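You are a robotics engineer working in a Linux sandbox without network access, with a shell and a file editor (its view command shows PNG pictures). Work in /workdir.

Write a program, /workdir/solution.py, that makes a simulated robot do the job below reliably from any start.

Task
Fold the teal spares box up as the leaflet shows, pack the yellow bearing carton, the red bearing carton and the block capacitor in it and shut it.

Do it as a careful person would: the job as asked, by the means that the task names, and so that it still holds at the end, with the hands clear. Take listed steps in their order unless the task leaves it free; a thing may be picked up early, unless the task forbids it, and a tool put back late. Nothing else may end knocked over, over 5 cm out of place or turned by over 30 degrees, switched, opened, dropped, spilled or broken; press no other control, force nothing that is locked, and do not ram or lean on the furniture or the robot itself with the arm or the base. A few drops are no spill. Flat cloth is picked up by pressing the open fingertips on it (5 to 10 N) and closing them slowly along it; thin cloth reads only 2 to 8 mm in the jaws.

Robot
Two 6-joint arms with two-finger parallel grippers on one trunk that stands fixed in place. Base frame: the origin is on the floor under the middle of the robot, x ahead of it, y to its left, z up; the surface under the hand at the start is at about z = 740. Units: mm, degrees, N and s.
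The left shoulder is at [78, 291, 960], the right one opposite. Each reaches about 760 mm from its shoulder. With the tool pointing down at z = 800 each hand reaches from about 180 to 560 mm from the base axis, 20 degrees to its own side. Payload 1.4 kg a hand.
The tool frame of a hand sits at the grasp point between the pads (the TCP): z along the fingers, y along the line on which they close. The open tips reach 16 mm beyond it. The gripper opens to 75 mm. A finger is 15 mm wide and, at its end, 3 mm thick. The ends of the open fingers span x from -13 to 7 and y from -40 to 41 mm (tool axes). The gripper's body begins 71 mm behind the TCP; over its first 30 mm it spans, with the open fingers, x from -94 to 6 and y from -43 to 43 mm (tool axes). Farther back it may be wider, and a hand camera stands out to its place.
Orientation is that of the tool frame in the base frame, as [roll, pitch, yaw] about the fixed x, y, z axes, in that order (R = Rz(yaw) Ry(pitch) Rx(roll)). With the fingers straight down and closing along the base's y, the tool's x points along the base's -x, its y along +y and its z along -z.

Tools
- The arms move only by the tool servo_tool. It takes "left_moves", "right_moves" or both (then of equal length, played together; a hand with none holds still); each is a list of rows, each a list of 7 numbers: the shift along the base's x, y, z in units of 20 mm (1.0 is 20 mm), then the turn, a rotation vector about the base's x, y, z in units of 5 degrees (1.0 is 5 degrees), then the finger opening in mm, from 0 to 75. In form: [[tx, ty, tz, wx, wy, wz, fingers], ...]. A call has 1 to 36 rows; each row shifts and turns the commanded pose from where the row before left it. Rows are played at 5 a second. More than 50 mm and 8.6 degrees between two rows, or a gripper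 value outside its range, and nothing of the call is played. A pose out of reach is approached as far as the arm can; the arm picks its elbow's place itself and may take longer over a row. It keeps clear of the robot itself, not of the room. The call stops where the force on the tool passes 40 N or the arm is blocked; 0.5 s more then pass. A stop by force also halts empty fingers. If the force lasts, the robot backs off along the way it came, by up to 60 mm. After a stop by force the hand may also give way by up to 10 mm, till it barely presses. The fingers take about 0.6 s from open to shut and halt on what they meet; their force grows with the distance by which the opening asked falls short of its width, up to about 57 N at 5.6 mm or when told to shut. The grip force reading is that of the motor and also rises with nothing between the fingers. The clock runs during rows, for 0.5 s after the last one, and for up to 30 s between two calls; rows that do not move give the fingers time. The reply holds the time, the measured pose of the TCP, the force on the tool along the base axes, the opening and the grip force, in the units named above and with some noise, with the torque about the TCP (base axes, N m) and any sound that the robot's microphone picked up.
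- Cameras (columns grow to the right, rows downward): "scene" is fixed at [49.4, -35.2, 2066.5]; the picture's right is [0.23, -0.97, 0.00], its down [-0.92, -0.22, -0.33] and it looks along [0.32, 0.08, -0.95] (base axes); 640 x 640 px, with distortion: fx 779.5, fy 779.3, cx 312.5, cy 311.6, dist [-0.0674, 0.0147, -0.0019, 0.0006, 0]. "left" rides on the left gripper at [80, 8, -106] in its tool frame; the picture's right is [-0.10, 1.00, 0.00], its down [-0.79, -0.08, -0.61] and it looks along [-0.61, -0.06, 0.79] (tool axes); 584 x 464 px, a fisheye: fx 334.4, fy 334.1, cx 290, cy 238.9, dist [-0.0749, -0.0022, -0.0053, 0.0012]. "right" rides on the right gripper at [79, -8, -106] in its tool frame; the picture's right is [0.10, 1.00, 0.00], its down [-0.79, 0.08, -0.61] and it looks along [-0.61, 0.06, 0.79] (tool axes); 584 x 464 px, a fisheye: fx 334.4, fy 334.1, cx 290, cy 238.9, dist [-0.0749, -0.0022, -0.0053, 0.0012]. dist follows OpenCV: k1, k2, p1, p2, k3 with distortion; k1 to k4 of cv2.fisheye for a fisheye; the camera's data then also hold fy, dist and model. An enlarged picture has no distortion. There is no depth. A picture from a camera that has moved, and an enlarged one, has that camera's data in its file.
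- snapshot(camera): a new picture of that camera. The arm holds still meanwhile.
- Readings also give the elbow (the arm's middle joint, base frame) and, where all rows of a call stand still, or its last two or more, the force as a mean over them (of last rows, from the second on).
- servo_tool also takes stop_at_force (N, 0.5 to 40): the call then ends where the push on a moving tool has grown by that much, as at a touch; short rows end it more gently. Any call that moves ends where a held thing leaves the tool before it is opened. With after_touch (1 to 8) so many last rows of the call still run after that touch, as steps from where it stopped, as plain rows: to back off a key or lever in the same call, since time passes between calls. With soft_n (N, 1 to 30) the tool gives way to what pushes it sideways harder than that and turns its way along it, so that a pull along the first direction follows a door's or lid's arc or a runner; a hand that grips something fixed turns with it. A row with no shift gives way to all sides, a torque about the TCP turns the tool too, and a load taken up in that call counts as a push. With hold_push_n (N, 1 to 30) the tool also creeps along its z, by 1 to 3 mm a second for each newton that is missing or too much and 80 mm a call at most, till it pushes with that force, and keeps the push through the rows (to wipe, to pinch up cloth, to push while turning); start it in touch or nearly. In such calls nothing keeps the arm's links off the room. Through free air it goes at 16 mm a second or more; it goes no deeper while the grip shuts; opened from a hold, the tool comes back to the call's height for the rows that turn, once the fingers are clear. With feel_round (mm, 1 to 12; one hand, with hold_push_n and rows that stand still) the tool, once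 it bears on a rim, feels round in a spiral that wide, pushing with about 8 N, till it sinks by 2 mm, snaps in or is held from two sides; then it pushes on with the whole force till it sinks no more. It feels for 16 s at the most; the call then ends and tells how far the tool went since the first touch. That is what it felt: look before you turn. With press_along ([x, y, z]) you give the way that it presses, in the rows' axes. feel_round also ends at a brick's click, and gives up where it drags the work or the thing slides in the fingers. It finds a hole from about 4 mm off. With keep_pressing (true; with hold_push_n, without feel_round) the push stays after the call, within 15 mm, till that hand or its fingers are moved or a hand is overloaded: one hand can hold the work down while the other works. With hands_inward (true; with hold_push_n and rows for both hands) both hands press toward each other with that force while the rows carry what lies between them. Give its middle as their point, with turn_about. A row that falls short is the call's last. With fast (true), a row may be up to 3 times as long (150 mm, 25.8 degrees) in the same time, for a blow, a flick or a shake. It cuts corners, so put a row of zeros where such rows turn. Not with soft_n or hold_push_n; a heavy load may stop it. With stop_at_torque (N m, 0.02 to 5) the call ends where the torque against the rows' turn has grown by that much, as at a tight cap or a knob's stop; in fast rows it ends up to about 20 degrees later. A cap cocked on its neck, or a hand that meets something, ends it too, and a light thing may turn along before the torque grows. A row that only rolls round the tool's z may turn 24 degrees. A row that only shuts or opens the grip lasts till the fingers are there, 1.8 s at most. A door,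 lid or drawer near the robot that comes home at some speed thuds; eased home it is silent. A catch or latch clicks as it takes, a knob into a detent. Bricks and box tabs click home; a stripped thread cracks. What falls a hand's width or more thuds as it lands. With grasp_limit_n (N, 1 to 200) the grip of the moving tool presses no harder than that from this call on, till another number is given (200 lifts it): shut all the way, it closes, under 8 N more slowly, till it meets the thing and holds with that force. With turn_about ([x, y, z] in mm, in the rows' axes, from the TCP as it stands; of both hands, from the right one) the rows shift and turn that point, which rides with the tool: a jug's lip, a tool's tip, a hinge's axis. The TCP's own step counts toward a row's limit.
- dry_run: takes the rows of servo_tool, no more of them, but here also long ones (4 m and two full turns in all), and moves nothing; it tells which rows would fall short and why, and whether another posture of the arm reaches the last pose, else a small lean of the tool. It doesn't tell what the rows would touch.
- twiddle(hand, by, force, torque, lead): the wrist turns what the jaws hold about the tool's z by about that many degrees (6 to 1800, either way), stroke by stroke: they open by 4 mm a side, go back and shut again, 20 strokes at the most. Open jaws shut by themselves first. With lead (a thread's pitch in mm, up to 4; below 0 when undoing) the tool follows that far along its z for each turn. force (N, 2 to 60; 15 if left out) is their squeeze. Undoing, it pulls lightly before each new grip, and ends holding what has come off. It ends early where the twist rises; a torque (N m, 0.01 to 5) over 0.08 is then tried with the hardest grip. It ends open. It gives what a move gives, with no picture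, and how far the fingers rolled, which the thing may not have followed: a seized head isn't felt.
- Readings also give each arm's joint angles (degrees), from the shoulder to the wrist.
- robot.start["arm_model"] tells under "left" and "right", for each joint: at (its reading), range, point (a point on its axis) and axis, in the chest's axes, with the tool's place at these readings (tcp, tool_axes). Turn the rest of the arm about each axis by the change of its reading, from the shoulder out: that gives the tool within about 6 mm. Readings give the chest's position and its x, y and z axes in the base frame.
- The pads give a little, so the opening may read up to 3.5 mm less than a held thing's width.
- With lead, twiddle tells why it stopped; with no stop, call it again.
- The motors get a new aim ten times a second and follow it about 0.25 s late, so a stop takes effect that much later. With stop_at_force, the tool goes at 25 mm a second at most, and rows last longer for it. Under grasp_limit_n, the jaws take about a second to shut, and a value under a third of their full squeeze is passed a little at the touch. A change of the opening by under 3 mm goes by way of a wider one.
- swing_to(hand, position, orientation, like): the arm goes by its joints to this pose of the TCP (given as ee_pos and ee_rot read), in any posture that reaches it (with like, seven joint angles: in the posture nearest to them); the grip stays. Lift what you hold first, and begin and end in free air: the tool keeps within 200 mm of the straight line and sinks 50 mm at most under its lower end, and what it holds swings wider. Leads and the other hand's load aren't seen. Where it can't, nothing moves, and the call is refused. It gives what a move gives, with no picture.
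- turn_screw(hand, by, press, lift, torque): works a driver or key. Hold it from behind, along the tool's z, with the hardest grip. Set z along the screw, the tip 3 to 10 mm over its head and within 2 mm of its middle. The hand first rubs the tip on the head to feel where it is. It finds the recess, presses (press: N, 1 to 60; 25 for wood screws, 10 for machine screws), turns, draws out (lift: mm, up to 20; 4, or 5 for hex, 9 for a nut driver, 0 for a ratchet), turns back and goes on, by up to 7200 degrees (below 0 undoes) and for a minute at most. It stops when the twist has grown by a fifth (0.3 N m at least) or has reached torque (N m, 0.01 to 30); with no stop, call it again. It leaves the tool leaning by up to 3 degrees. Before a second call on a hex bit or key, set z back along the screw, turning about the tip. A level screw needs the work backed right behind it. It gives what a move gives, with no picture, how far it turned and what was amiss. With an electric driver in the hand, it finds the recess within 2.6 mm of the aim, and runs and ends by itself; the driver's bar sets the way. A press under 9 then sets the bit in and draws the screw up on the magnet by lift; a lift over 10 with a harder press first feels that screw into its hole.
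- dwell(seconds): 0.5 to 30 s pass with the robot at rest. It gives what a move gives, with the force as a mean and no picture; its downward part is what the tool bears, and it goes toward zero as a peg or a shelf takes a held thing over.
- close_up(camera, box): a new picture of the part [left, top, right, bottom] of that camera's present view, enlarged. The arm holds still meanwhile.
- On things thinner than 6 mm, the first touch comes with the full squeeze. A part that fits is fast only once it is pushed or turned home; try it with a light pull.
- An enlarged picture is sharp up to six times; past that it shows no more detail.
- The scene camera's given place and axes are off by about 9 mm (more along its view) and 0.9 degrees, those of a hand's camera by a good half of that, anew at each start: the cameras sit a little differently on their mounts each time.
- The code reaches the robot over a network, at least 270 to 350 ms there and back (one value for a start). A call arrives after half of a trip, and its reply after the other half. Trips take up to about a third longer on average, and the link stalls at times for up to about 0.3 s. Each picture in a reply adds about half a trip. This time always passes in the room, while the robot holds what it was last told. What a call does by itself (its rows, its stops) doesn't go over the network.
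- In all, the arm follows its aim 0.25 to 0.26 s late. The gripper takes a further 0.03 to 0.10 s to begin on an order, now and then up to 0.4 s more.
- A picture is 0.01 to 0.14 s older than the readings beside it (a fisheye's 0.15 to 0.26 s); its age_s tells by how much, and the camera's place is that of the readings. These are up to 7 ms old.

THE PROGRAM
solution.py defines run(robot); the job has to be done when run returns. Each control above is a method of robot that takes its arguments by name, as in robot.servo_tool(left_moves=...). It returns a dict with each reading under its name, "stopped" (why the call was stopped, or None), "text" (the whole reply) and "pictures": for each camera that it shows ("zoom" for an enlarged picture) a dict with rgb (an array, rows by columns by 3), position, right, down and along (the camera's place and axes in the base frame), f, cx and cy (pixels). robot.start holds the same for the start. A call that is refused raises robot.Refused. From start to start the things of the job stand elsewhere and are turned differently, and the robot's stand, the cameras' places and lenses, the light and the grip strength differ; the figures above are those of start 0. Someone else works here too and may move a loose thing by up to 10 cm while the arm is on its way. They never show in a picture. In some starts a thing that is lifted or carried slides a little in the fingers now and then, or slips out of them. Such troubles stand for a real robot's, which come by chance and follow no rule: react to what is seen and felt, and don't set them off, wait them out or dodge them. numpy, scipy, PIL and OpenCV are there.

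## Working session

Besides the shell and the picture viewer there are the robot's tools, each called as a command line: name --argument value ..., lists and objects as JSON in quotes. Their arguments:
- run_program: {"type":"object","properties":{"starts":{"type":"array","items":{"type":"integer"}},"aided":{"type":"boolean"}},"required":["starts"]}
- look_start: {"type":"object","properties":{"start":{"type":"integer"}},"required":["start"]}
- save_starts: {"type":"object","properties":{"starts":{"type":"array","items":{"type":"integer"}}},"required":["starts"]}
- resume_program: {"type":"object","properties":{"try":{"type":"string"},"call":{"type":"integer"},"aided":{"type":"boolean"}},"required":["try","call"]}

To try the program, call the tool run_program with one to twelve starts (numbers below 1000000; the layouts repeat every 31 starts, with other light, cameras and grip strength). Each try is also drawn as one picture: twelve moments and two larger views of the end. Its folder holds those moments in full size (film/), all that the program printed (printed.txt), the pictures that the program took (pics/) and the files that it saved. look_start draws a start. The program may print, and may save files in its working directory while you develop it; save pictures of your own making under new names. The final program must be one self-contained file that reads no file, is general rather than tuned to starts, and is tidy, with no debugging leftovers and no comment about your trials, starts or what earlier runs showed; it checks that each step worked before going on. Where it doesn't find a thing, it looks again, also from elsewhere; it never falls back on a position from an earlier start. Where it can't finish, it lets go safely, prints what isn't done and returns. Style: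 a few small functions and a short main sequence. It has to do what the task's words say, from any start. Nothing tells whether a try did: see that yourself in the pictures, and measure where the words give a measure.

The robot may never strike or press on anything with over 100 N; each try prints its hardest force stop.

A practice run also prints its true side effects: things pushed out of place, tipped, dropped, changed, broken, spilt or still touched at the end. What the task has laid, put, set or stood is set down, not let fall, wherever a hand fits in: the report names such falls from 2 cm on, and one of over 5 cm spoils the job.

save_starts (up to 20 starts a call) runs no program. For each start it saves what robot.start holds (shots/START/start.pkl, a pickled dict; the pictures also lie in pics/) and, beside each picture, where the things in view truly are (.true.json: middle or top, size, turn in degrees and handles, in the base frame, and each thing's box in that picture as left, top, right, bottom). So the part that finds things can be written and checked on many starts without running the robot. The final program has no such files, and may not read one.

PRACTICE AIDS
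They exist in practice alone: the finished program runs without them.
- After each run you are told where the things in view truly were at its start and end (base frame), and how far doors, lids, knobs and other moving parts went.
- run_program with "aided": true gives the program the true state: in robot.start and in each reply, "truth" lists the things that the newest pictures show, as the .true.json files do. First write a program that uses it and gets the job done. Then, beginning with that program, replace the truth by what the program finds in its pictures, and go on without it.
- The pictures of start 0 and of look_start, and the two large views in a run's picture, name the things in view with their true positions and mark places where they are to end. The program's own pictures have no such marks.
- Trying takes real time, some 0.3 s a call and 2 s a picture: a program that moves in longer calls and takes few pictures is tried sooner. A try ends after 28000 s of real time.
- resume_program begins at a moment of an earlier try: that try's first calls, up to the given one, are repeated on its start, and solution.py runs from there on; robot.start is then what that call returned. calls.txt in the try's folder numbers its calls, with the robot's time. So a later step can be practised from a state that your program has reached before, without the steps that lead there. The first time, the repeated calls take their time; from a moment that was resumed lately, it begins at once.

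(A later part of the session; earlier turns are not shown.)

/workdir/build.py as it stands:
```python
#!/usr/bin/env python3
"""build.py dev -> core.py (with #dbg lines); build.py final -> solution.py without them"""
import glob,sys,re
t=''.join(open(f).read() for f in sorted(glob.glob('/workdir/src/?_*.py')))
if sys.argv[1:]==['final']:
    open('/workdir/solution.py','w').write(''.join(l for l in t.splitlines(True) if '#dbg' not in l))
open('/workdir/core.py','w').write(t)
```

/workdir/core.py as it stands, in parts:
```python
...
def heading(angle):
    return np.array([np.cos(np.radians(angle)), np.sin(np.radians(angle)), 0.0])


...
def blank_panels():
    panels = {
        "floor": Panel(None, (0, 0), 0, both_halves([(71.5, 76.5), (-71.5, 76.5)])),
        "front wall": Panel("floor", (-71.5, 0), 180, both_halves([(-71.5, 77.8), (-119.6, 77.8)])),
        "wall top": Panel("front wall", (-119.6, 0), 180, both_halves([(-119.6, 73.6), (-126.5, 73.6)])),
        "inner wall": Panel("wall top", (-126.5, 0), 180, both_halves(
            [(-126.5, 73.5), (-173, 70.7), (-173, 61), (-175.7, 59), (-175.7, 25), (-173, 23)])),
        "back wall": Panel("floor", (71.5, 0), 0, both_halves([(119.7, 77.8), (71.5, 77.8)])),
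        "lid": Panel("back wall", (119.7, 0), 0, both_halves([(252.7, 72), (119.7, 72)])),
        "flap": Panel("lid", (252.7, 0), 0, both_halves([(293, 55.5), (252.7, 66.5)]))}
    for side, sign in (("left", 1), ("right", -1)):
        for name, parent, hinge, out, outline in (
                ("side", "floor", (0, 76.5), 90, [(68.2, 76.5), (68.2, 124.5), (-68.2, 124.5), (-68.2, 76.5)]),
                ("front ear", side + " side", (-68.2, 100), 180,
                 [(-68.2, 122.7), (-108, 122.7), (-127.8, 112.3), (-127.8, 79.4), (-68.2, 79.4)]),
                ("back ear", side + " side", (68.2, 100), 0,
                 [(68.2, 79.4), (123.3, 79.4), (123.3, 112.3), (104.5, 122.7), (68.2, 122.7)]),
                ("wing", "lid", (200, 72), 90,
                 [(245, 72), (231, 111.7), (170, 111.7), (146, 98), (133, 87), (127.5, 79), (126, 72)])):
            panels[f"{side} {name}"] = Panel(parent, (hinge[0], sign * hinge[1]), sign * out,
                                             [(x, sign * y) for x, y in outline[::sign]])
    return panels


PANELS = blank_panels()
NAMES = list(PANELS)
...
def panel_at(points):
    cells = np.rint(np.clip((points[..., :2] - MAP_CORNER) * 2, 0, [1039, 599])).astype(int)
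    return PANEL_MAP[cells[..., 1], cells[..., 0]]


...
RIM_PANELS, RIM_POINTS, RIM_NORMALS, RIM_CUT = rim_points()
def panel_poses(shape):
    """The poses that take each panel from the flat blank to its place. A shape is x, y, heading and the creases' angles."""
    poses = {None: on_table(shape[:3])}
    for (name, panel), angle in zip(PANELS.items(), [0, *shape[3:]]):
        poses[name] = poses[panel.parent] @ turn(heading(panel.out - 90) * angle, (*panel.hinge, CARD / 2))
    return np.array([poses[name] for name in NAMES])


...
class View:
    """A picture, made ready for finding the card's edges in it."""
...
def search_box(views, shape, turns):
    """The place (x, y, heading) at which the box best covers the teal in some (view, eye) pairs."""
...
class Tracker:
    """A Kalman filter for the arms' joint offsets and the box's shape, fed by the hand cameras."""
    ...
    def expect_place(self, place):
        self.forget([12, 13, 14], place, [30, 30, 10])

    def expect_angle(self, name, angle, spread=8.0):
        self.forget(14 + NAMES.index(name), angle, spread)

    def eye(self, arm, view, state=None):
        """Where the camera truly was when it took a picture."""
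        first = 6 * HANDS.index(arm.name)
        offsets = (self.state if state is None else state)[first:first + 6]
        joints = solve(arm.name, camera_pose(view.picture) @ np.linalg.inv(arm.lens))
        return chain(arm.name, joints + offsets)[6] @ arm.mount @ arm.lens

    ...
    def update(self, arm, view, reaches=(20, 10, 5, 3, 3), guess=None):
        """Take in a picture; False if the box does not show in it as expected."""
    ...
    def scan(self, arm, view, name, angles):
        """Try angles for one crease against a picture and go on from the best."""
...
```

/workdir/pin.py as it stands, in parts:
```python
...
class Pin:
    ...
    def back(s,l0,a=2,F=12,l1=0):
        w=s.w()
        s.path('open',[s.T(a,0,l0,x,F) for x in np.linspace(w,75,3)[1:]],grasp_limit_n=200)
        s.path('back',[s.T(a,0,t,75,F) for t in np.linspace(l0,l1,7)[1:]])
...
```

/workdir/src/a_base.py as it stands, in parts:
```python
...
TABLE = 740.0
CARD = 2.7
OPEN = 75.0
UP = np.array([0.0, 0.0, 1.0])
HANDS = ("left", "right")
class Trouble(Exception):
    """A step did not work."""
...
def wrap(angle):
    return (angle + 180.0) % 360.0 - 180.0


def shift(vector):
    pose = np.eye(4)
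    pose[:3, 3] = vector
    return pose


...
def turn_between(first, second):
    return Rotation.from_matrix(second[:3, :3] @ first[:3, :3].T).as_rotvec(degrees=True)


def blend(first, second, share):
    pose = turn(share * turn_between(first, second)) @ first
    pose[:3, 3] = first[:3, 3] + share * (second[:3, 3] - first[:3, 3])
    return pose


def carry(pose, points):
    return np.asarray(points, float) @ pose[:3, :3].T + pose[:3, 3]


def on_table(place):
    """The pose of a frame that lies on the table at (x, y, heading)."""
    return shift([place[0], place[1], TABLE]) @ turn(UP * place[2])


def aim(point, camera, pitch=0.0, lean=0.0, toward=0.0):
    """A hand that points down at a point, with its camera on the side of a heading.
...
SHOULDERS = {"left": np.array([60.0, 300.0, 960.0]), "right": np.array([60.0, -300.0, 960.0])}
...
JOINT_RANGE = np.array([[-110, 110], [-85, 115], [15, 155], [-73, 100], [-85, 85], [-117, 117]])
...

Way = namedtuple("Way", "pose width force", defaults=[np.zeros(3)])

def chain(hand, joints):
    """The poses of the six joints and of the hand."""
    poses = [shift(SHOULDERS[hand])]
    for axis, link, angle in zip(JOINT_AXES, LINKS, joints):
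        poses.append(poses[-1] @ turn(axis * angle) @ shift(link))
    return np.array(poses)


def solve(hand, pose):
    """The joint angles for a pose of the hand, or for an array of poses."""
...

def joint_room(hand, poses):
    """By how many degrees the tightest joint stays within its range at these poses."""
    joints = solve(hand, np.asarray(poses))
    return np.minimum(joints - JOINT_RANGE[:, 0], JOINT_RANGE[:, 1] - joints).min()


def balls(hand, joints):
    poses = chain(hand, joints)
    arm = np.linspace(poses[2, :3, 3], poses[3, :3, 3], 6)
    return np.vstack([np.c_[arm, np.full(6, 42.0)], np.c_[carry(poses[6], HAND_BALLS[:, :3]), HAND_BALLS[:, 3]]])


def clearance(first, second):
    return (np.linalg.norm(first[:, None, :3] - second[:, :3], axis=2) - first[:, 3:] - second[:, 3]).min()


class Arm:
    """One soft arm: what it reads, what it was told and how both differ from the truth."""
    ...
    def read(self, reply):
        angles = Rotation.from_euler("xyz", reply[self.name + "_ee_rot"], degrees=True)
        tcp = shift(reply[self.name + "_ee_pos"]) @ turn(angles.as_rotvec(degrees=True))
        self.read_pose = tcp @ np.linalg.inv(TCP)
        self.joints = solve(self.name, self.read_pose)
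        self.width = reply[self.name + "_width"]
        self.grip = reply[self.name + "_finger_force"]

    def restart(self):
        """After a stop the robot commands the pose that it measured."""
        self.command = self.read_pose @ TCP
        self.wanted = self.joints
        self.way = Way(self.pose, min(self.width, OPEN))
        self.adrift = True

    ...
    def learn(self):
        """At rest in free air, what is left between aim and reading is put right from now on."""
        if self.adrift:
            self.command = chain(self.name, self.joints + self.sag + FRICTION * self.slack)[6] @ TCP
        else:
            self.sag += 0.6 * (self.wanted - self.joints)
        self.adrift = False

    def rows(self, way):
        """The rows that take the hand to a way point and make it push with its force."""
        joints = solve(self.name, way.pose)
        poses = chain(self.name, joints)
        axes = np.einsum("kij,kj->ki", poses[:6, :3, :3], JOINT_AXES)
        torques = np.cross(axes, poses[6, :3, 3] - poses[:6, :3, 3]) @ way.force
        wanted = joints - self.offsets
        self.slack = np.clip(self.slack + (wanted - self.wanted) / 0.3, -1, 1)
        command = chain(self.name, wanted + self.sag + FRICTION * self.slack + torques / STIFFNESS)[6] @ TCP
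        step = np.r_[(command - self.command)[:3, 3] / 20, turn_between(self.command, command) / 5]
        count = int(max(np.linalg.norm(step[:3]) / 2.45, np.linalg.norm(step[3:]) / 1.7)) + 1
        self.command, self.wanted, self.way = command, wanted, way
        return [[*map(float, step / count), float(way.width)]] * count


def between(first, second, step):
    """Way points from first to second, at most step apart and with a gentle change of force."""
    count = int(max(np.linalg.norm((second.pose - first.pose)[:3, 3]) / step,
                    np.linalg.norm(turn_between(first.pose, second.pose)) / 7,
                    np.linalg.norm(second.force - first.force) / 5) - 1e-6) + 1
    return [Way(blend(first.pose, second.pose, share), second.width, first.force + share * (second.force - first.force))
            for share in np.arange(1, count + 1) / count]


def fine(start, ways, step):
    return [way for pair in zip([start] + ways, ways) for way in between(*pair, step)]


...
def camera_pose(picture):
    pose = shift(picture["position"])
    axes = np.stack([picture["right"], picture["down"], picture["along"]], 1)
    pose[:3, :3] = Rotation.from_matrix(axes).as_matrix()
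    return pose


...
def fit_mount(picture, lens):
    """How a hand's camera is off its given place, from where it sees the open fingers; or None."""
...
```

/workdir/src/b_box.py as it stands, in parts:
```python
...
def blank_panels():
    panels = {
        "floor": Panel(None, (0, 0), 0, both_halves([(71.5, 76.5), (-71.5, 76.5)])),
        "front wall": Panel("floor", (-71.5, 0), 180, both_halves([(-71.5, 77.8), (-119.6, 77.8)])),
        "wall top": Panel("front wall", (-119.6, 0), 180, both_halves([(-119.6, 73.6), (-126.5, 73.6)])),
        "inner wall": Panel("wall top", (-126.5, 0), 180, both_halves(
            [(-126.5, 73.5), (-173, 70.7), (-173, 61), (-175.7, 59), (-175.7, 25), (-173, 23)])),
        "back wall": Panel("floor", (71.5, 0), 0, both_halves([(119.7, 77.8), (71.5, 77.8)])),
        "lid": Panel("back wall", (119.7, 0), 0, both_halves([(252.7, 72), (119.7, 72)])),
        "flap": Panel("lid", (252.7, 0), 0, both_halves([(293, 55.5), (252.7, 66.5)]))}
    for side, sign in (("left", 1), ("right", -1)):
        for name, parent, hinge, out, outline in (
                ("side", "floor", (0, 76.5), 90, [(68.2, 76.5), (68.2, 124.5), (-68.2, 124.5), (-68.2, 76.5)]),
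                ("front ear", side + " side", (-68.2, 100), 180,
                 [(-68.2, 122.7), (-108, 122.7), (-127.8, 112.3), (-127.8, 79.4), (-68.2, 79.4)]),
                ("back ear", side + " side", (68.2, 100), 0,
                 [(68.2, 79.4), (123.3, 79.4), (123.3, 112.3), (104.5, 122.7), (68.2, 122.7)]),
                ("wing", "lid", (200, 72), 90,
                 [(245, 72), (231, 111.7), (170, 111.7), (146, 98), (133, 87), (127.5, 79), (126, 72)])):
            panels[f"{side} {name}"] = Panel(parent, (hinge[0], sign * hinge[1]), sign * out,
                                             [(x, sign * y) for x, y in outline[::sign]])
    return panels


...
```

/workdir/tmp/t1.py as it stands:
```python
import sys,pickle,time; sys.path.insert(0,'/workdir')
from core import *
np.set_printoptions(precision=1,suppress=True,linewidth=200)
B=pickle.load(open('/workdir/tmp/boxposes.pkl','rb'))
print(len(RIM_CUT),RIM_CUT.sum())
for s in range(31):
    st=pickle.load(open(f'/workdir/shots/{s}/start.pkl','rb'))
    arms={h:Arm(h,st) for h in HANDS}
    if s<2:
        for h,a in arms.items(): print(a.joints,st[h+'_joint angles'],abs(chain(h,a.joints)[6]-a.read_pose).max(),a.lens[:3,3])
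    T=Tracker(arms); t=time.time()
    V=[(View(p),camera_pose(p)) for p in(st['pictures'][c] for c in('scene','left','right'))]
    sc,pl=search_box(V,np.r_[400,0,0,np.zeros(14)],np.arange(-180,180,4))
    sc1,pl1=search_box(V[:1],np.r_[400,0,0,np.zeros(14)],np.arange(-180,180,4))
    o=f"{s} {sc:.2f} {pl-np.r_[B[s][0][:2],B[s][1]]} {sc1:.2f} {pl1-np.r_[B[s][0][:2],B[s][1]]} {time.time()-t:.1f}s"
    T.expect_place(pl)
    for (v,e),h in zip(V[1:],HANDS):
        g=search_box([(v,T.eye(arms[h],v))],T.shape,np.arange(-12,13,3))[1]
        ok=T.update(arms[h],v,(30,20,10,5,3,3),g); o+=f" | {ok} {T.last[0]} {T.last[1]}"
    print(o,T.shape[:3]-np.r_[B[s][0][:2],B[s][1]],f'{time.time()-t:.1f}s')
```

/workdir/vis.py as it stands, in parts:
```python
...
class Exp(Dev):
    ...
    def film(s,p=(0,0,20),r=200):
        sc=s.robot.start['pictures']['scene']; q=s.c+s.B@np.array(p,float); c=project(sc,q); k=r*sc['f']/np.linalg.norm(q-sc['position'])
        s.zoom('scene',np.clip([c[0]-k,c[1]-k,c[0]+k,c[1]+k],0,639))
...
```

```bash
cd /workdir
python3 - <<'E'
import re
p='/workdir/src/a_base.py'; t=open(p).read()
t=t.replace('Way = namedtuple("Way", "pose width force", defaults=[np.zeros(3)])','# A way point of a hand: its pose, its opening, and the force and torque (N mm) that it exerts.\nWay = namedtuple("Way", "pose width push", defaults=[np.zeros(6)])')
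t=t.replace("torques = np.cross(axes, poses[6, :3, 3] - poses[:6, :3, 3]) @ way.force","torques = np.c_[np.cross(axes, poses[6, :3, 3] - poses[:6, :3, 3]), axes] @ way.push")
t=t.replace("np.linalg.norm(second.force - first.force) / 5) - 1e-6) + 1","np.linalg.norm((second.push - first.push)[:3]) / 5) - 1e-6) + 1")
t=t.replace("first.force + share * (second.force - first.force))","first.push + share * (second.push - first.push))")
open(p,'w').write(t)
E
cat > src/c_cell.py <<'E'


# ---------------------------------------------------------------- moving and looking

CRUISE = TABLE + 85
HOMES = {"left": Way(aim((330, 290, CRUISE + 60), 180), OPEN), "right": Way(aim((330, -290, CRUISE + 60), 180), OPEN)}


def route(hand, start, end, height):
    """Way points from one free pose to another, above a height where they lie apart."""
    if np.linalg.norm((end.pose - start.pose)[:2, 3]) < 12 and np.linalg.norm(turn_between(start.pose, end.pose)) < 12:
        return between(start, end, 25)
    first, last = (shift(UP * max(height - way.pose[2, 3], 0)) @ way.pose for way in (start, end))
    joints = solve(hand, np.array([first, last]))
    count = int(max(np.linalg.norm((last - first)[:3, 3]) / 40, np.linalg.norm(np.ptp(joints, axis=0)[3:]) / 8)) + 1
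    ways = [Way(first, start.width)]
    for share in np.arange(1, count + 1) / count:
        pose = chain(hand, joints[0] + share * (joints[1] - joints[0]))[6]
        pose[:3, 3] = blend(first, last, share)[:3, 3]
        ways.append(Way(pose, end.width))
    return between(start, ways[0], 25) + ways[1:] + between(ways[-1], end, 20)


def side_by_side(routes):
    """The way points of the hands as pairs; a hand that is done waits."""
    length = max(map(len, routes.values()))
    return [{hand: ways[min(step, len(ways) - 1)] for hand, ways in routes.items()} for step in range(length)]


class Cell:
    """The robot and what it knows of the box."""

    def __init__(self, robot):
        self.robot = robot
        self.arms = {hand: Arm(hand, robot.start) for hand in HANDS}
        self.box = Tracker(self.arms)
        self.cruise = CRUISE

    def play(self, routes, grip=200):
        """Play the hands' way points together."""
        rows = {hand: [] for hand in routes}
        for ways in side_by_side(routes):
            parts = {hand: self.arms[hand].rows(way) for hand, way in ways.items()}
            for hand, part in parts.items():
                rows[hand] += part + [[0] * 6 + part[0][6:]] * (max(map(len, parts.values())) - len(part))
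        for first in range(0, max(map(len, rows.values())), 36):
            moves = {hand + "_moves": part[first:first + 36] for hand, part in rows.items()}
            reply = self.robot.servo_tool(**moves, grasp_limit_n=grip)
            for arm in self.arms.values():
                arm.read(reply)
            self.robot.played(self, routes, first + 36 >= max(map(len, rows.values())))  #dbg
            if reply["stopped"]:
                for arm in self.arms.values():
                    arm.restart()
                raise Trouble("the move was stopped: " + reply["stopped"])

    def move(self, hand, ways, step=6.0, wait=0, grip=200):
        """Move one hand through way points, by so many mm a row, and wait some rows."""
        self.play({hand: fine(self.arms[hand].way, ways, step) + ways[-1:] * wait}, grip)

    def room(self, stages):
        """The routes for stages of goals, and how near the arms come to each other on them."""
        now = {hand: arm.way for hand, arm in self.arms.items()}
        plans, least = [], np.inf
        for goals in stages:
            plans.append({hand: route(hand, now[hand], goal, self.cruise) for hand, goal in goals.items()})
            for ways in side_by_side(plans[-1])[2::2] + [goals]:
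                now.update(ways)
                least = min(least, clearance(*(balls(hand, solve(hand, now[hand].pose)) for hand in HANDS)))
        return least, plans

    def travel(self, **goals):
        """Take free hands to poses in free air, together or in turn, as keeps the arms apart."""
        turns = [{hand: goal} for hand, goal in goals.items()]
        choices = [[goals], turns, turns[::-1]]
        if len(goals) == 2:
            choices += [[{hand: HOMES[hand]}] + order for hand, order in zip(goals, (turns[::-1], turns))]
        options = []
        for stages in choices:
            options.append(self.room(stages))
            if options[-1][0] > 5:
                break
        for routes in max(options, key=lambda option: option[0])[1]:
            self.play({hand: ways + ways[-1:] for hand, ways in routes.items()})
        for hand in goals:
            self.arms[hand].learn()

    def way(self, pose, width, force=(0, 0, 0), finger=0.0):
        """A way point from a pose and force in the box frame, both meant for a point so far along the jaws."""
        frame = self.box.frame
        pose, force = frame @ pose, frame[:3, :3] @ force
        return Way(pose @ shift([0, -finger, 0]), width, np.r_[force, np.cross(pose[:3, 1] * finger, force)])

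    def picture(self, camera):
        return View(self.robot.snapshot(camera=camera)["pictures"][camera])

    def look(self, hand, scans=()):
        """Bring the box's shape up to date from a hand's camera; scans are creases with the angles to try."""
        arm, view = self.arms[hand], self.picture(hand)
        for name, angles in scans:
            self.box.scan(arm, view, name, angles)
        self.robot.looking(self, hand, view)  #dbg
        if not self.box.update(arm, view):
            self.robot.looked(self, hand, view, "lost")  #dbg
            place = search_box([(view, self.box.eye(arm, view))], self.box.shape, np.arange(-60, 61, 3))[1]
            self.box.expect_place(place)
            if not self.box.update(arm, view, (30, 20, 10, 5, 3, 3)):
                self.robot.looked(self, hand, view, "lost again")  #dbg
                raise Trouble("the box does not show as expected")
        self.robot.looked(self, hand, view, "")  #dbg
        return view


def find_box(cell):
    """Find the flat blank, and learn each camera's place on its hand from the fingers seen against it."""
    views = [(View(picture), camera_pose(picture)) for picture in cell.robot.start["pictures"].values()]
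    cell.box.expect_place(search_box(views, cell.box.shape, np.arange(-180, 180, 4))[1])
    for hand, other in (HANDS, HANDS[::-1]):
        arm = cell.arms[hand]
        for spot in ((0, 0), (-30, 0), (30, 0), (0, 25), (0, -25)):
            point = carry(cell.box.frame, (*spot, 55))
            reach = point - SHOULDERS[hand]
            pose = aim(point, np.degrees(np.arctan2(-reach[1], -reach[0])), np.interp(np.hypot(*reach[:2]), [420, 600], [0, 28]))
            cell.travel(**{hand: Way(pose, OPEN), other: HOMES[other]})
            zoom = cell.robot.close_up(camera=hand, box=[130, 95, 460, 390])["pictures"]["zoom"]
            mount = fit_mount(zoom, np.linalg.inv(arm.read_pose) @ camera_pose(zoom))
            if mount is not None:
                break
        else:
            raise Trouble("the fingers were not seen against the blank")
        arm.mount = mount
        cell.robot.say("mount", hand, mount[:3, 3], spot)  #dbg
        view = cell.picture(hand)
        place = search_box([(view, cell.box.eye(arm, view))], cell.box.shape, np.arange(-12, 13, 3))[1]
        if not cell.box.update(arm, view, (30, 20, 10, 5, 3, 3), place):
            cell.look(hand)
        cell.robot.looked(cell, hand, view, "first")  #dbg


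# ---------------------------------------------------------------- sliding the blank

PRESS_SPOTS = [(0, 0), (-45, 0), (-150, 0), (-150, 45), (-150, -45), (95, 0), (170, 0), (225, 0),
               (0, 100), (0, -100), (-95, 100), (-95, -100), (92, 100), (92, -100)]
TABLE_NEAR = 280


def slide_path(start, goal):
    """Places from start to goal. Wide turns are made near the robot and to the right, away from the leaflet."""
    def middle(angle):
        return [np.interp(angle, [-130, -90, -10], values) for values in ([380, goal[0], 335], [40, goal[1], -110])]

    angle = goal[2] + wrap(start[2] - goal[2] - 45) + 45
    corners = [np.r_[start[:2], angle]]
    if angle > -45:
        corners += [np.r_[middle(part), part] for part in (max(angle - 20, -45), min(angle - 20, -10)) if part >= -45]
    corners.append(np.array(goal, float))
    path = corners[:1]
    for first, second in zip(corners, corners[1:]):
        count = int(np.linalg.norm((second - first) * [1, 1, 2.6]) / 10) + 1
        path += list(np.linspace(first, second, count + 1)[1:])
    return np.array(path) - [0, 0, angle - start[2]]


def pressing(hand, points):
    """Poses of a hand that presses on these points, leaning toward its shoulder where they are far."""
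    reach = points - SHOULDERS[hand]
    leans = np.interp(np.hypot(reach[:, 0], reach[:, 1]), [400, 520], [0, 14])
    return np.array([aim(point, 180, 0, lean, np.degrees(np.arctan2(-y, -x)))
                     for point, lean, (x, y, _) in zip(points, leans, reach)])


def plan_stroke(box, path):
    """The pair of spots on flat panels by which two hands can take the blank farthest along a path."""
    frames = np.array([on_table(place) for place in path])
    poses = panel_poses(box.shape)
    spots = [spot for spot in np.c_[PRESS_SPOTS, np.full(len(PRESS_SPOTS), CARD)]
             if carry(poses[panel_at(spot)], spot)[2] < TABLE + 7]
    tracks = [frames[:, :3, :3] @ spot + frames[:, :3, 3] for spot in spots]
    usable = {hand: [(joint_margins(hand, pressing(hand, track)) > 8) & (track[:, 0] > TABLE_NEAR) for track in tracks]
              for hand in HANDS}
    best = (0, 0, None, None)
    for left, right in np.ndindex(len(spots), len(spots)):
        span = np.linalg.norm(spots[left] - spots[right])
        good = usable["left"][left] & usable["right"][right] & (tracks[left][:, 1] - tracks[right][:, 1] > 150)
        if span > 185:
            best = max(best, (np.argmin(np.r_[good, False]), span, left, right), key=lambda choice: choice[:2])
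    if best[0] < 2:
        raise Trouble("the blank cannot be reached with both hands")
    return best[0], dict(zip(HANDS, (spots[best[2]], spots[best[3]])))


def slide(cell, goal, force=10.0):
    """Bring the blank to a place by pressing on it with both hands."""
    for _ in range(8):
        start = cell.box.shape[:3].copy()
        if np.linalg.norm(start[:2] - goal[:2]) < 9 and abs(wrap(start[2] - goal[2])) < 3:
            return
        count, spots = plan_stroke(cell.box, slide_path(start, goal))
        cell.travel(**{hand: Way(shift(UP * 40) @ pressing(hand, carry(cell.box.frame, [spot]))[0], 0)
                       for hand, spot in spots.items()})
        for hand in HANDS:
            cell.look(hand)
        if np.linalg.norm(cell.box.shape[:2] - start[:2]) > 25:
            continue
        path = slide_path(cell.box.shape[:3], goal)[:count + 1]
        routes = {}
        for hand, spot in spots.items():
            track = np.array([carry(on_table(place), spot) for place in path])
            poses, ahead = pressing(hand, track), np.gradient(track, axis=0)
            pushes = force * (0.55 * ahead / np.linalg.norm(ahead, axis=1)[:, None] - UP)
            down = np.r_[-force * UP, 0, 0, 0]
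            routes[hand] = [
                fine(cell.arms[hand].way, [Way(shift(UP * 12) @ poses[0], 0)], 15),
                fine(Way(shift(UP * 12) @ poses[0], 0), [Way(poses[0], 0), Way(poses[0], 0, down / 3), Way(poses[0], 0, down)], 4),
                [Way(pose, 0, np.r_[push, 0, 0, 0]) for pose, push in zip(poses, pushes)]]
            routes[hand][2] += routes[hand][2][-1:] + [Way(poses[-1], 0, down)]
        for stage in zip(*routes.values()):
            cell.play(dict(zip(routes, stage)))
        cell.play({hand: let_go(arm, 40) for hand, arm in cell.arms.items()})
        cell.box.expect_place(path[-1])
        cell.look("left")
    raise Trouble("the blank could not be slid to its place")


def let_go(arm, rise, width=None):
    """Way points that ease a hand's push off where it stands and lift it."""
    width = arm.way.width if width is None else width
    pose = arm.way.pose.copy()
    pose[:2, 3] = arm.pose[:2, 3]
    eased = Way(pose, width)
    return between(arm.way, eased, 10) + fine(eased, [Way(shift(UP * height) @ pose, width) for height in (6, rise)], 18)
E
python3 - <<'E'
p='/workdir/src/a_base.py'; t=open(p).read()
a=t.index('def joint_room'); b=t.index('def balls')
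t=t[:a]+'''def joint_margins(hand, poses):
    """By how many degrees the tightest joint stays within its range at each pose."""
    joints = solve(hand, np.asarray(poses))
    return np.minimum(joints - JOINT_RANGE[:, 0], JOINT_RANGE[:, 1] - joints).min(-1)


'''+t[b:]
open(p,'w').write(t)
E
./build.py; cat > tmp/t2.py <<'E'
import sys,pickle,time; sys.path.insert(0,'/workdir')
from core import *
np.set_printoptions(precision=0,suppress=True,linewidth=200)
B=pickle.load(open('/workdir/tmp/boxposes.pkl','rb'))
st=pickle.load(open(f'/workdir/shots/0/start.pkl','rb'))
T=Tracker({h:Arm(h,st) for h in HANDS}); goal=np.array([410,100,-90.])
for s in range(31):
    T.shape[:3]=*B[s][0][:2],B[s][1]; o=f'{s} {T.shape[:3]}'; xm=0; xn=999; cl=999
    for k in range(6):
        path=slide_path(T.shape[:3].copy(),goal)
        try: n,sp=plan_stroke(T,path)
        except Trouble: o+=' FAIL'; break
        for pl in path[:n]:
            P=carry(on_table(pl),RIM_POINTS); xm=max(xm,P[P[:,1]>-40,0].max(initial=0)); xn=min(xn,P[:,0].min())
            cl=min(cl,clearance(*(balls(h,solve(h,pressing(h,carry(on_table(pl),[sp[h]]))[0])) for h in HANDS)))
        T.shape[:3]=path[n-1]; o+=f" {sp['left'][:2]}{sp['right'][:2]}->{path[n-1]}"
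        if n==len(path): break
    print(o,f'xmax {xm:.0f} xmin {xn:.0f} clear {cl:.0f}')
E
python3 tmp/t2.py | sed 's/\. / /g; s/\.\]/]/g; s/  */ /g'
```

```text
0 [426 -35 20] [ 0 100][ 92 -100]->[391 46 -69] [-150 45][225 0]->[410 100 -90] xmax 719 xmin 153 clear 88
1 [337 -52 -94] [-150 45][225 0]->[410 100 -90] xmax 534 xmin 209 clear 268
2 [373 -83 -75] [-150 45][225 0]->[410 100 -90] xmax 534 xmin 227 clear 270
3 [ 350 -139 52] [ 92 100][ 0 -100]->[345 -83 -20] [-95 100][225 0]->[410 100 -90] xmax 622 xmin 150 clear 92
4 [298 12 1] [ 0 100][ 92 -100]->[391 47 -70] [-150 45][225 0]->[410 100 -90] xmax 618 xmin 122 clear 88
5 [311 77 -27] [ 0 100][225 0]->[410 100 -90] xmax 599 xmin 127 clear 120
6 [363 -48 -18] [-95 100][170 0]->[410 100 -90] xmax 618 xmin 178 clear 118
7 [367 101 14] [ 0 100][ 92 -100]->[391 46 -69] [-150 45][225 0]->[410 100 -90] xmax 663 xmin 153 clear 89
8 [ 490 -126 100] [225 0][-45 0]->[ 335 -110 35] [ 92 100][ 92 -100]->[364 -29 -41] [-150 45][225 0]->[410 100 -90] xmax 623 xmin 150 clear 75
9 [306 -44 -84] [-150 45][225 0]->[410 100 -90] xmax 534 xmin 173 clear 271
10 [461 64 -64] [-150 45][225 0]->[410 100 -90] xmax 633 xmin 286 clear 264
11 [301 -67 3] [ 0 100][ 92 -100]->[390 45 -69] [-150 45][225 0]->[410 100 -90] xmax 606 xmin 123 clear 89
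12 [463 41 -30] [-150 45][ 92 -100]->[410 100 -90] xmax 724 xmin 198 clear 159
13 [425 -50 -10] [-95 100][ 92 -100]->[410 100 -90] xmax 710 xmin 171 clear 117
14 [ 415 -161 -47] [-150 45][225 0]->[410 100 -90] xmax 551 xmin 247 clear 228
15 [ 472 -115 -19] [-95 100][ 92 -100]->[410 100 -90] xmax 615 xmin 186 clear 117
16 [327 -21 -12] [ 0 100][ 92 -100]->[391 47 -70] [-150 45][225 0]->[410 100 -90] xmax 624 xmin 144 clear 87
17 [ 419 -137 -21] [-95 100][170 0]->[410 100 -90] xmax 548 xmin 190 clear 126
18 [ 343 -24 -104] [-150 45][225 0]->[410 100 -90] xmax 534 xmin 181 clear 260
19 [427 -17 54] [ 92 100][ 0 -100]->[345 -83 -20] [-95 100][225 0]->[410 100 -90] xmax 650 xmin 150 clear 92
20 [ 403 -59 -131] [-150 -45][170 0]->[410 100 -90] xmax 571 xmin 169 clear 199
21 [295 31 12] [ 92 100][ 92 -100]->[364 -29 -41] [-150 45][225 0]->[410 100 -90] xmax 617 xmin 112 clear 75
22 [484 2 -67] [-150 45][225 0]->[410 100 -90] xmax 634 xmin 286 clear 267
23 [ 467 -171 5] [ 0 100][ 92 -100]->[391 46 -69] [-150 45][225 0]->[410 100 -90] xmax 683 xmin 156 clear 89
24 [338 85 -8] [ 0 100][ 92 -100]->[391 46 -69] [-150 45][225 0]->[410 100 -90] xmax 638 xmin 156 clear 89
25 [415 31 -20] [-95 100][ 92 -100]->[410 100 -90] xmax 707 xmin 188 clear 117
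26 [324 -62 2] [ 0 100][ 92 -100]->[391 46 -69] [-150 45][225 0]->[410 100 -90] xmax 625 xmin 146 clear 89
27 [ 382 -102 -98] [-150 45][225 0]->[410 100 -90] xmax 534 xmin 239 clear 269
28 [ 424 -132 74] [ 92 100][ -95 -100]->[ 335 -110 20] [ 0 100][ 92 -100]->[391 46 -69] [-150 45][225 0]->[410 100 -90] xmax 624 xmin 150 clear 82
29 [498 -47 -52] [-150 45][ 92 -100]->[410 100 -90] xmax 647 xmin 286 clear 159
30 [319 -86 -13] [ 0 100][ 92 -100]->[391 46 -69] [-150 45][225 0]->[410 100 -90] xmax 576 xmin 135 clear 89
```

```bash
cd /workdir; cat > src/d_fold.py <<'E'


# ---------------------------------------------------------------- folding

HOLD_FORCE = 24.0


def crease_moment(angle):
    """N mm for each mm of a crease's length, while it is bent for the first time."""
    return np.interp(angle, [0, 10, 28, 60, 90, 180], [0, 1.1, 2.05, 1.65, 1.3, 1.15])


class Section:
    """A hand that works across one crease, in the upright plane through a point of it."""

    def __init__(self, cell, name, hand, camera, pitch):
        self.cell, self.hand, self.arm = cell, hand, cell.arms[hand]
        self.camera, self.pitch, self.out = camera, pitch, PANELS[name].out
        self.hinge = np.array([*PANELS[name].hinge, 0.0])
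        self.outer = np.sign(aim((0, 0, 0), camera)[:3, 1] @ heading(self.out))

    def finger(self, side, spot, lean, width, force=(0, 0), opening=None):
        """The way point with the outer (1) or inner (-1) finger's end at a spot (outward, up), leaning outward."""
        plane = np.stack([heading(self.out), UP], 1)
        pose = aim(self.hinge + plane @ spot, self.camera, self.pitch, lean, self.out)
        return self.cell.way(pose, width if opening is None else opening, plane @ force, side * self.outer * width / 2)

    def spot(self, side):
        """Where the outer (1) or inner (-1) finger's end is now."""
        end = carry(np.linalg.inv(self.cell.box.frame) @ self.arm.pose, (0, side * self.outer * self.arm.width / 2, 0))
        return np.array([(end - self.hinge) @ heading(self.out), end[2]])

    def move(self, ways, **how):
        self.cell.move(self.hand, ways, **how)


def along_and_normal(angle):
    return heading(angle)[:2], heading(angle + 90)[:2]


def nip(work, length):
    """Press the blank down with one finger and lift a panel's edge with the other, till it stays a little raised."""
    inner, width = (-22, CARD), min(length + 27, OPEN)
    level = np.degrees(CARD / width) + 0.4
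    hover = [work.finger(-1, (-22, CARD + height), level, width) for height in (14, 6)]
    work.move(hover, step=9)
    rest = work.finger(-1, inner, level, width)
    work.move([rest] + [rest._replace(push=np.r_[-force * UP, 0, 0, 0]) for force in (1.5, 3, 6, 10)], step=3)
    shut = work.finger(-1, inner, level, length + 22, opening=0)._replace(push=np.r_[-10 * UP, 0, 0, 0])
    work.move([shut], wait=4, grip=5)
    width = length + 20
    work.move([work.finger(-1, inner, lean, width, (0, -25), 0) for lean in (level, 0, -4, -8, -12, -15, -18)], grip=15)
    work.move([work.finger(-1, inner, -18, width, (0, -force), OPEN) for force in (15, 5, 1)]
              + [work.finger(-1, (-22, 28), -10, width, opening=OPEN)], step=13)


def get_under(work, edge, lean, width, preload):
    """Set the outer finger on the table beside an edge and push it against that."""
    work.move([work.finger(1, (edge + 6, height), lean, width) for height in (22, 10)], step=14)
    work.move([work.finger(1, (edge + 6, 1), lean, width)]
              + [work.finger(1, (edge + gap, 1), lean, width, force) for gap, force in
                 ((6, (0, -1)), (6, (0, -2.5)), (2, (-1, -2)), (0, (-3, -2)), (0, (-0.7 * preload, -2)), (0, (-preload, -1)))],
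              step=3)


def overfold(work, length, span, goal, lean=18, width=28):
    """Sweep a panel over, far past upright, so that it stands when it has sprung back."""
    def sweeping(angle, force, preload=0.0):
        along, normal = along_and_normal(angle)
        if angle < 90 - lean:
            spot = length * along - np.interp(angle, [0, 25, 90 - lean], [2, 4, 11]) * heading(90 - lean)[:2]
        else:
            spot = (length - 11) * along
        return work.finger(1, spot + CARD / 2 * ([0, 1] - normal), lean, width, force * normal - preload * along)

    def needed(angle):
        return crease_moment(angle) * span / (length - 11 * (angle >= 90 - lean))

    get_under(work, length, lean, width, 8)
    angles = np.linspace(4, goal, 26)
    work.move([sweeping(angle, needed(angle), np.interp(angle, [0, 30, 70, 90], [8, 6.5, 2, 0])) for angle in angles], step=8)
    force = needed(goal)
    for _ in range(5):
        far, high = work.spot(1)
        work.cell.robot.say("swept", work.spot(1), np.degrees(np.arctan2(high - CARD, far)) % 360, force)  #dbg
        if np.degrees(np.arctan2(high - CARD, far)) % 360 > goal - 3 or far > 0:
            break
        force += 4
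        work.move([sweeping(goal, force)], wait=1)
    work.move([sweeping(angle, needed(goal) * max(angle - 85, 0) / (goal - 85)) for angle in np.linspace(goal, 75, 8)]
              + [work.finger(1, (22, length + 14), lean, width)], step=12)


def raise_panel(cell, name, hand, camera, pitch, goal):
    """Stand a side, a wing or the flap up."""
    work = Section(cell, name, hand, camera, pitch)
    outline = np.array(PANELS[name].outline) - PANELS[name].hinge
    length, span = (outline @ heading(work.out)[:2]).max(), np.ptp(outline @ heading(work.out + 90)[:2])
    yield work.finger(-1, (-22, 62), 2, min(length + 27, OPEN))
    nip(work, length)
    overfold(work, length, span, goal)
    cell.box.expect_angle(name, 85)


def turn_ear(cell, name, hand, flip, goal=158):
    """Clamp an ear from above and turn it in, far past square."""
    panel = PANELS[name]
    sense = -np.sign(panel.hinge[0] * panel.hinge[1])
    corner = np.array([panel.hinge[0], 76.5 * np.sign(panel.hinge[1]), 0])

    def clamping(angle, width, rise=0.0):
        toward = panel.out + sense * angle
        return cell.way(aim(corner + 42 * heading(toward) + (29 + rise) * UP, toward + flip), width)

    def astride(rise):
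        flat = corner + 42 * heading(panel.out) + (0, 35 * np.sign(panel.hinge[1]), CARD / 2)
        way = clamping(max(cell.box.angle(name), 5), 44, rise)
        way.pose[:2, 3] = carry(panel_poses(cell.box.shape)[NAMES.index(name)], flat)[:2]
        return way

    yield astride(45)
    start = max(cell.box.angle(name), 5)
    cell.move(hand, [astride(22), astride(0)], step=9, wait=1)
    cell.move(hand, [clamping(start, 0)], wait=3, grip=30)
    cell.move(hand, [clamping(angle, 0, 1.5) for angle in np.linspace(start, goal, 24)], wait=3, grip=30)
    cell.robot.say("ear max")  #dbg
    cell.move(hand, [clamping(angle, 0) for angle in np.linspace(goal, 92, 11)], grip=30)
    cell.move(hand, [clamping(92, 24), clamping(92, 24), clamping(92, 24, 45)], step=14)
    cell.box.expect_angle(name, 85)


def raise_front(cell, hand, camera, pitch, lean=18, width=28):
    """Lift the strip of front wall, wall top and inner wall by its edge till the front wall is upright."""
    work = Section(cell, "front wall", hand, camera, pitch)
    length = 101.5

    def sweeping(angle, force, preload=0.0):
        along, normal = along_and_normal(angle)
        spot = (length - np.interp(angle, [0, 40], [0, 2])) * along - np.interp(angle, [0, 25, 70], [2, 6, 18]) * heading(90 - lean)[:2]
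        return work.finger(1, spot + CARD / 2 * ([0, 1] - normal), lean, width, force * normal - preload * along)

    yield work.finger(1, (length + 6, 62), lean, width)
    get_under(work, length, lean, width, 6)
    work.move([sweeping(angle, crease_moment(0.75 * angle) * 1.5, np.interp(angle, [0, 20, 45], [6, 5, 0]))
               for angle in np.r_[1:10:2, 12:104:5]], step=10)
    cell.robot.say("front up", work.spot(1))  #dbg
    work.move([sweeping(angle, max(angle - 55, 0) / 25) for angle in np.linspace(100, 48, 8)]
              + [work.finger(1, (82, 100), lean, width)], step=14)
    cell.box.expect_angle("front wall", 48)


def roll_front(cell, hand, camera, pitch, lean=10, width=52):
    """Push the strip up and over the ears with the inner finger, then squeeze the two walls together."""
    work = Section(cell, "front wall", hand, camera, pitch)

    def rolling(angle, force):
        along, normal = along_and_normal(90 + angle)
        middle = np.array([-3.4, 49.5]) + 3.4 * heading(angle)[:2] * [1, -1] * 0
        return work.finger(-1, middle + 33 * along - 4.8 * normal - (0, 0), lean, width, force * normal)

    yield work.finger(-1, (85, 105), lean, width)
    work.move([work.finger(-1, (82, 62), lean, width)], step=12)
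    work.move([work.finger(-1, spot, lean, width, (-force, 0)) for spot, force in
               (((62, 64), 0), ((40, 74), 1), ((18, 81), 2), ((4, 82), 2.5))], step=9)
    cell.robot.say("upright", work.spot(-1))  #dbg
    for part in np.split(np.linspace(10, 140, 15), 3):
        work.move([rolling(angle, np.interp(angle, [0, 50, 140], [2.5, 7, 5])) for angle in part], step=8)
        cell.robot.say("roll", part[-1], work.spot(-1))  #dbg
    cell.robot.film()  #dbg
    work.move([work.finger(0, (-3.4 - 0.1 * opening, 18), opening / 5, opening) for opening in (40, 32, 24, 16)], wait=1)
    cell.robot.say("squeeze", work.spot(-1))  #dbg
    work.move([work.finger(0, (-3.4, 18), 0, 0)], wait=4, grip=30)
    cell.robot.say("squeezed", work.spot(-1))  #dbg
    work.move([work.finger(0, (-3.4, height), 0, 30) for height in (18, 18, 18, 75)], step=14)
    for name in ("front wall", "wall top", "inner wall"):
        cell.box.expect_angle(name, 90, 3)


def holding(cell, hold, height=0.0, force=0.0):
    spot, *posture = hold
    return cell.way(aim((*spot, CARD + height), *posture), 0, (0, 0, -force))


def with_hold(cell, hand, step, hold):
    """Do a step with one hand while the other holds the blank down."""
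    other = HANDS[hand == "left"]
    cell.travel(**{hand: next(step), other: holding(cell, hold, 62)})
    cell.look(other)
    cell.move(other, [holding(cell, hold, 9)], step=16)
    cell.move(other, [holding(cell, hold, 0, force) for force in (0, 2, 6, HOLD_FORCE)], step=3.5)
    cell.look(hand)
    next(step, None)
    cell.play({other: let_go(cell.arms[other], 62)})
E
./build.py
cat > tmp/fake.py <<'E'
import sys,pickle; sys.path.insert(0,'/workdir')
from core import *
import core
np.set_printoptions(precision=0,suppress=True,linewidth=200)
ST=pickle.load(open('/workdir/shots/0/start.pkl','rb'))
class Null:
    start=ST
    def __getattr__(s,k): return lambda *a,**k:None
class Fake(Cell):
    def __init__(s,place,angles={}):
        super().__init__(Null()); s.box.shape[:3]=place; s.rec={h:[] for h in HANDS}; s.both=[]
        for n,a in angles.items(): s.box.expect_angle(n,a)
    def play(s,routes,grip=200):
        for ways in side_by_side(routes):
            for h,w in ways.items():
                a=s.arms[h]; a.way=w; a.joints=solve(h,w.pose); a.width=w.width; s.rec[h].append(w)
            s.both.append({h:a.way for h,a in s.arms.items()})
    def look(s,*a,**k): pass
def record(step,hand,*args,angles={}):
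    """worker ways in the box frame"""
    c=Fake((0,0,0),angles); g=step(c,*args); w=next(g); c.arms[hand].way=w; c.rec[hand].append(w); next(g,None)
    return np.array([shift(-UP*TABLE)@w.pose for w in c.rec[hand]])
E
cat > tmp/opt1.py <<'E'
from fake import *
G={'right side':150,'left side':150,'right wing':175,'left wing':175,'flap':175}
C={}
for n,g in G.items():
    C[n]={(c,p):record(raise_panel,'left',n,'left',PANELS[n].out+c,p,g)[::3] for c in(90,-90) for p in(-15,-8,0,8,15)}
for n in NAMES:
    if 'ear' in n: C[n]={(f,0):record(turn_ear,'left',n,'left',f,angles={n.split()[0]+' side':85})[::2] for f in(0,180)}
C['front']={(c,p):np.vstack([record(f,'left','left',180+c,p)[::3] for f in(raise_front,roll_front)]) for c in(90,-90) for p in(-15,-8,0,8,15)}
def best(n,pl):
    F=on_table(pl)
    return sorted([(min(joint_margins(h,F@P).min(),12)-abs(k[1])*.15,joint_margins(h,F@P).min().round(),h[0],k) for k,P in C[n].items() for h in HANDS],reverse=True)
if __name__=='__main__':
    xs=np.arange(420,339,-20); ys=np.arange(160,-1,-20)
    for yaw in(-100,-90,-80):
        print('yaw',yaw,'y',ys[0],'..',ys[-1]); print('    '+'|'.join(n[:len(ys)].ljust(len(ys)) for n in C))
        for x in xs:
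            def ch(n,y):
                b=best(n,(x,y,yaw)); L=[t for t in b if t[1]>=3]; s={t[2] for t in L}
                return '.' if not s else 'B' if len(s)>1 else s.pop()
            print(x,'|'.join(''.join(ch(n,y) for y in ys) for n in C))
E
cd tmp; python3 opt1.py
```

```text
yaw -100 y 160 .. 0
    right sid|left side|right win|left wing|flap     |left fron|left back|right fro|right bac|front    
420 llBBBBBBB|.........|BBBBBrrrr|...rrrrrr|rrrrrrrrr|lllllllll|llll.rrrr|lllllllll|llllllll.|lllllllll
400 llBBBBBBB|.........|BBBBBBrrr|rrrrrrrrr|rrrrrrrrr|lllllllll|llllBrrrr|lllllllll|lllllllll|lllllllll
380 lBBBBBBBB|.........|BBBBBBBrr|rrrrrrrrr|rrrrrrrrr|lllllllll|lllllrrrr|lllllllll|lllllllll|lllllllll
360 BBBBBBBBB|llll.....|BBBBBBBBr|rrrrrrrrr|rrrrrrrrr|lllllllll|lllll.rrr|lllllllll|lllllllll|lllllllll
340 BBBBBBBBB|llllllll.|BBBBBBBBr|rrrrrrrrr|rrrrrrrrr|lllllllll|llll...rr|lllllllll|lllllllll|lllllllll
yaw -90 y 160 .. 0
    right sid|left side|right win|left wing|flap     |left fron|left back|right fro|right bac|front    
420 lllBBBBBB|.........|BBBBrrrrr|.........|rrrrrrrrr|lllllllll|lll....rr|lllllllll|lllllll.r|lllllllll
400 llBBBBBBB|.........|BBBBBrrrr|...rrrrrr|rrrrrrrrr|lllllllll|ll...rrrr|lllllllll|llllllllr|lllllllll
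380 lBBBBBBBB|llllll...|BBBBBBrrr|.rrrrrrrr|rrrrrrrrr|lllllllll|l...rrrrr|llllllll.|llllllll.|lllllllll
360 BBBBBBBBB|llllll...|BBBBBBrrr|.rrrrrrrr|rrrrrrrrr|lllllllll|l..rrrrrr|llllllll.|llllllll.|lllllllll
340 BBBBBBBBB|llllll...|BBBBBBBrr|rrrrrrrrr|rrrrrrrrr|lllllllll|..rrrrrrr|lllllll..|llllll...|lllllllll
yaw -80 y 160 .. 0
    right sid|left side|right win|left wing|flap     |left fron|left back|right fro|right bac|front    
420 lllBBBBBB|ll.......|BBBrrrrrr|.........|rrrrrrrrr|lllllllll|........r|lllll....|lllBBrrrr|lllllllll
400 llBBBBBBB|lll......|BBBBrrrrr|.........|rrrrrrrrr|lllllllll|.......rr|lllll...r|lllBBrrrr|lllllllll
380 lBBBBBBBB|lll......|BBBBBrrrr|.........|rrrrrrrrr|lllllllll|.....rrrr|llll....r|llllrrrrr|lllllllll
360 BBBBBBBBB|llllll...|BBBBBrrrr|.........|rrrrrrrrr|lllllllll|....rrrrr|llll...rr|lll..rrrr|lllllllll
340 BBBBBBBBB|llllllll.|BBBBBBrrr|...rrrrrr|rrrrrrrrr|lllllllll|...rrrrrr|llll..rrr|ll....rrr|lllllllll
```

```bash
cd /workdir; cat > tmp/opt2.py <<'E'
from opt1 import *
N=(410,90,-90);F=(365,90,-90)
def finger_pts():
    P=[]
    for h in np.arange(0,88,8.):
        x0=np.interp(h,[0,16,49,63,71,88],[-6.5,-18,-50,-68,-88,-94]); t=np.interp(h,[0,28,68,88],[3,7,24,43])
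        P+=[(x,y,-h) for x in np.linspace(x0,6,2+int((6-x0)/12)) for y in(-t,t)]
    return np.array(P+[(80+a,b,-122+c) for a in(-13,18) for b in(-20,20) for c in(-15,18)])
FP=finger_pts()
U,V=np.meshgrid(np.arange(-176,294,6.),np.arange(-124,125,6.)); GP=np.c_[U.ravel(),V.ravel(),U.ravel()*0+1.35]; GN=panel_at(GP); GP=GP[GN>=0]; GN=GN[GN>=0]
from scipy.spatial import cKDTree
def cloud(states):
    out=[]
    for a in states:
        sh=np.zeros(17)
        for n,v in a.items(): sh[2+NAMES.index(n)]=v
        T=panel_poses(sh)[GN]; P=np.einsum('kij,kj->ki',T[:,:3,:3],GP)+T[:,:3,3]-UP*TABLE; out.append(P[P[:,2]>5])
    return cKDTree(np.vstack(out))
def search(poses,hand,place,spots,states,top=1,force=24):
    other=HANDS[hand=='left']; Fr=on_table(place); W=np.vstack([balls(hand,solve(hand,Fr@p)) for p in poses]); tree=cloud(states); R=[]
    for spot in spots:
        for cam in range(-180,180,30):
            for lean,tow in [(0,0)]+[(l,t) for l in(12,24,32) for t in range(-180,180,30)]:
                p=aim((*spot,CARD),cam,0,lean,tow); P=Fr@p; m=joint_margins(other,np.array([P,shift(UP*80)@P])).min()
                if m<6: continue
                pts=carry(p,FP)
                if pts[-8:,2].min()<45: continue
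                d=tree.query(pts)[0].min()
                if d<10: continue
                q=solve(other,P); ch=chain(other,q); ax=np.einsum("kij,kj->ki",ch[:6,:3,:3],JOINT_AXES); qc=q+np.cross(ax,ch[6,:3,3]-ch[:6,:3,3])@(-force*UP)/STIFFNESS
                m=min(m,np.minimum(qc-JOINT_RANGE[:,0],JOINT_RANGE[:,1]-qc).min()+3)
                if m<6: continue
                c=clearance(balls(other,q),W); R.append((round(min(c,45)+min(d,20)+min(m,15)-lean*.35,1),round(c),round(d),round(m),(spot,cam,0,lean,tow)))
    return sorted(R,reverse=True)[:top]
if __name__=='__main__':
  A={}
  seq=[('right side',N),('left side',F),('left back ear',F),('right back ear',F),('left front ear',F),('right front ear',F),('front',F),('left wing',F),('flap',F),('right wing',N)]
  for n,pl in seq:
    s=1 if n.startswith('left') else -1
    if 'side' in n: spots=[(u,-s*v) for u in(-30,0,30) for v in(5,20)]; st=[dict(A,**{n:a}) for a in(60,120,150)]
    elif 'wing' in n: spots=[(u,-s*v) for u in(170,200) for v in(5,20)]; st=[dict(A,**{n:a}) for a in(60,120,175)]
    elif n=='flap': spots=[(u,v) for u in(160,180) for v in(-20,0,20)]; st=[dict(A,**{n:a}) for a in(60,120,175)]
    elif 'front ear' in n: spots=[(u,0) for u in(100,160)]; st=[dict(A,**{n:a}) for a in(0,90)]
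    elif 'back ear' in n: spots=[(u,0) for u in(-100,-150,220)]; st=[dict(A,**{n:a}) for a in(0,90)]
    else: spots=[(u,v) for u in(10,25) for v in(-25,0,25)]; st=[A]
    print(n)
    seen=set()
    for sc,m,h,k in best(n,pl):
        if m<3 or (h,k[0]) in seen: continue
        seen.add((h,k[0])); hand='left' if h=='l' else 'right'
        print('   ',hand,k,m,search(C[n][k][::2],hand,pl,spots,st),flush=True)
    if n=='front': A.update({'front wall':90,'wall top':90,'inner wall':90})
    else: A[n]=88
E
cd tmp; time python3 opt2.py
```

```text
right side
    left (-90, 0) 29.0 [(np.float64(30.4), 7, 52, 12, ((0, 20), -150, 0, 24, 30))]
    right (90, 15) 26.0 [(np.float64(48.0), 25, 52, 14, ((-30, 20), -120, 0, 32, 150))]
left side
    left (-90, -15) 8.0 [(np.float64(49.1), 35, 14, 12, ((30, -20), -150, 0, 32, -30))]
left back ear
    right (0, 0) 9.0 [(80.0, 52, 46, 39, ((-150, 0), -60, 0, 0, 0))]
right back ear
    left (180, 0) 12.0 [(68.8, 47, 123, 27, ((220, 0), -90, 0, 32, 30))]
left front ear
    left (0, 0) 29.0 [(80.0, 61, 65, 33, ((160, 0), -120, 0, 0, 0))]
right front ear
    left (180, 0) 18.0 [(80.0, 58, 65, 31, ((160, 0), -90, 0, 0, 0))]
front
    left (90, 0) 36.0 [(np.float64(58.4), 43, 11, 19, ((25, 0), 60, 0, 32, 0))]
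left wing
    right (90, -15) 11.0 [(68.8, 50, 37, 46, ((170, -20), 150, 0, 32, -120))]
    right (-90, 15) 9.0 [(np.float64(55.6), 32, 64, 42, ((170, -20), 150, 0, 32, -90))]
flap
    right (-90, 0) 38.0 [(np.float64(53.8), 30, 27, 38, ((160, -20), -60, 0, 32, -120))]
right wing
    right (90, 0) 30.0 [(np.float64(10.6), -8, 14, 33, ((170, 20), -120, 0, 32, -180))]
    left (-90, 15) 11.0 [(np.float64(18.5), 5, 10, 16, ((200, 20), -30, 0, 32, 30))]
real	0m37.794s
user	0m37.550s
sys	0m0.243s
```

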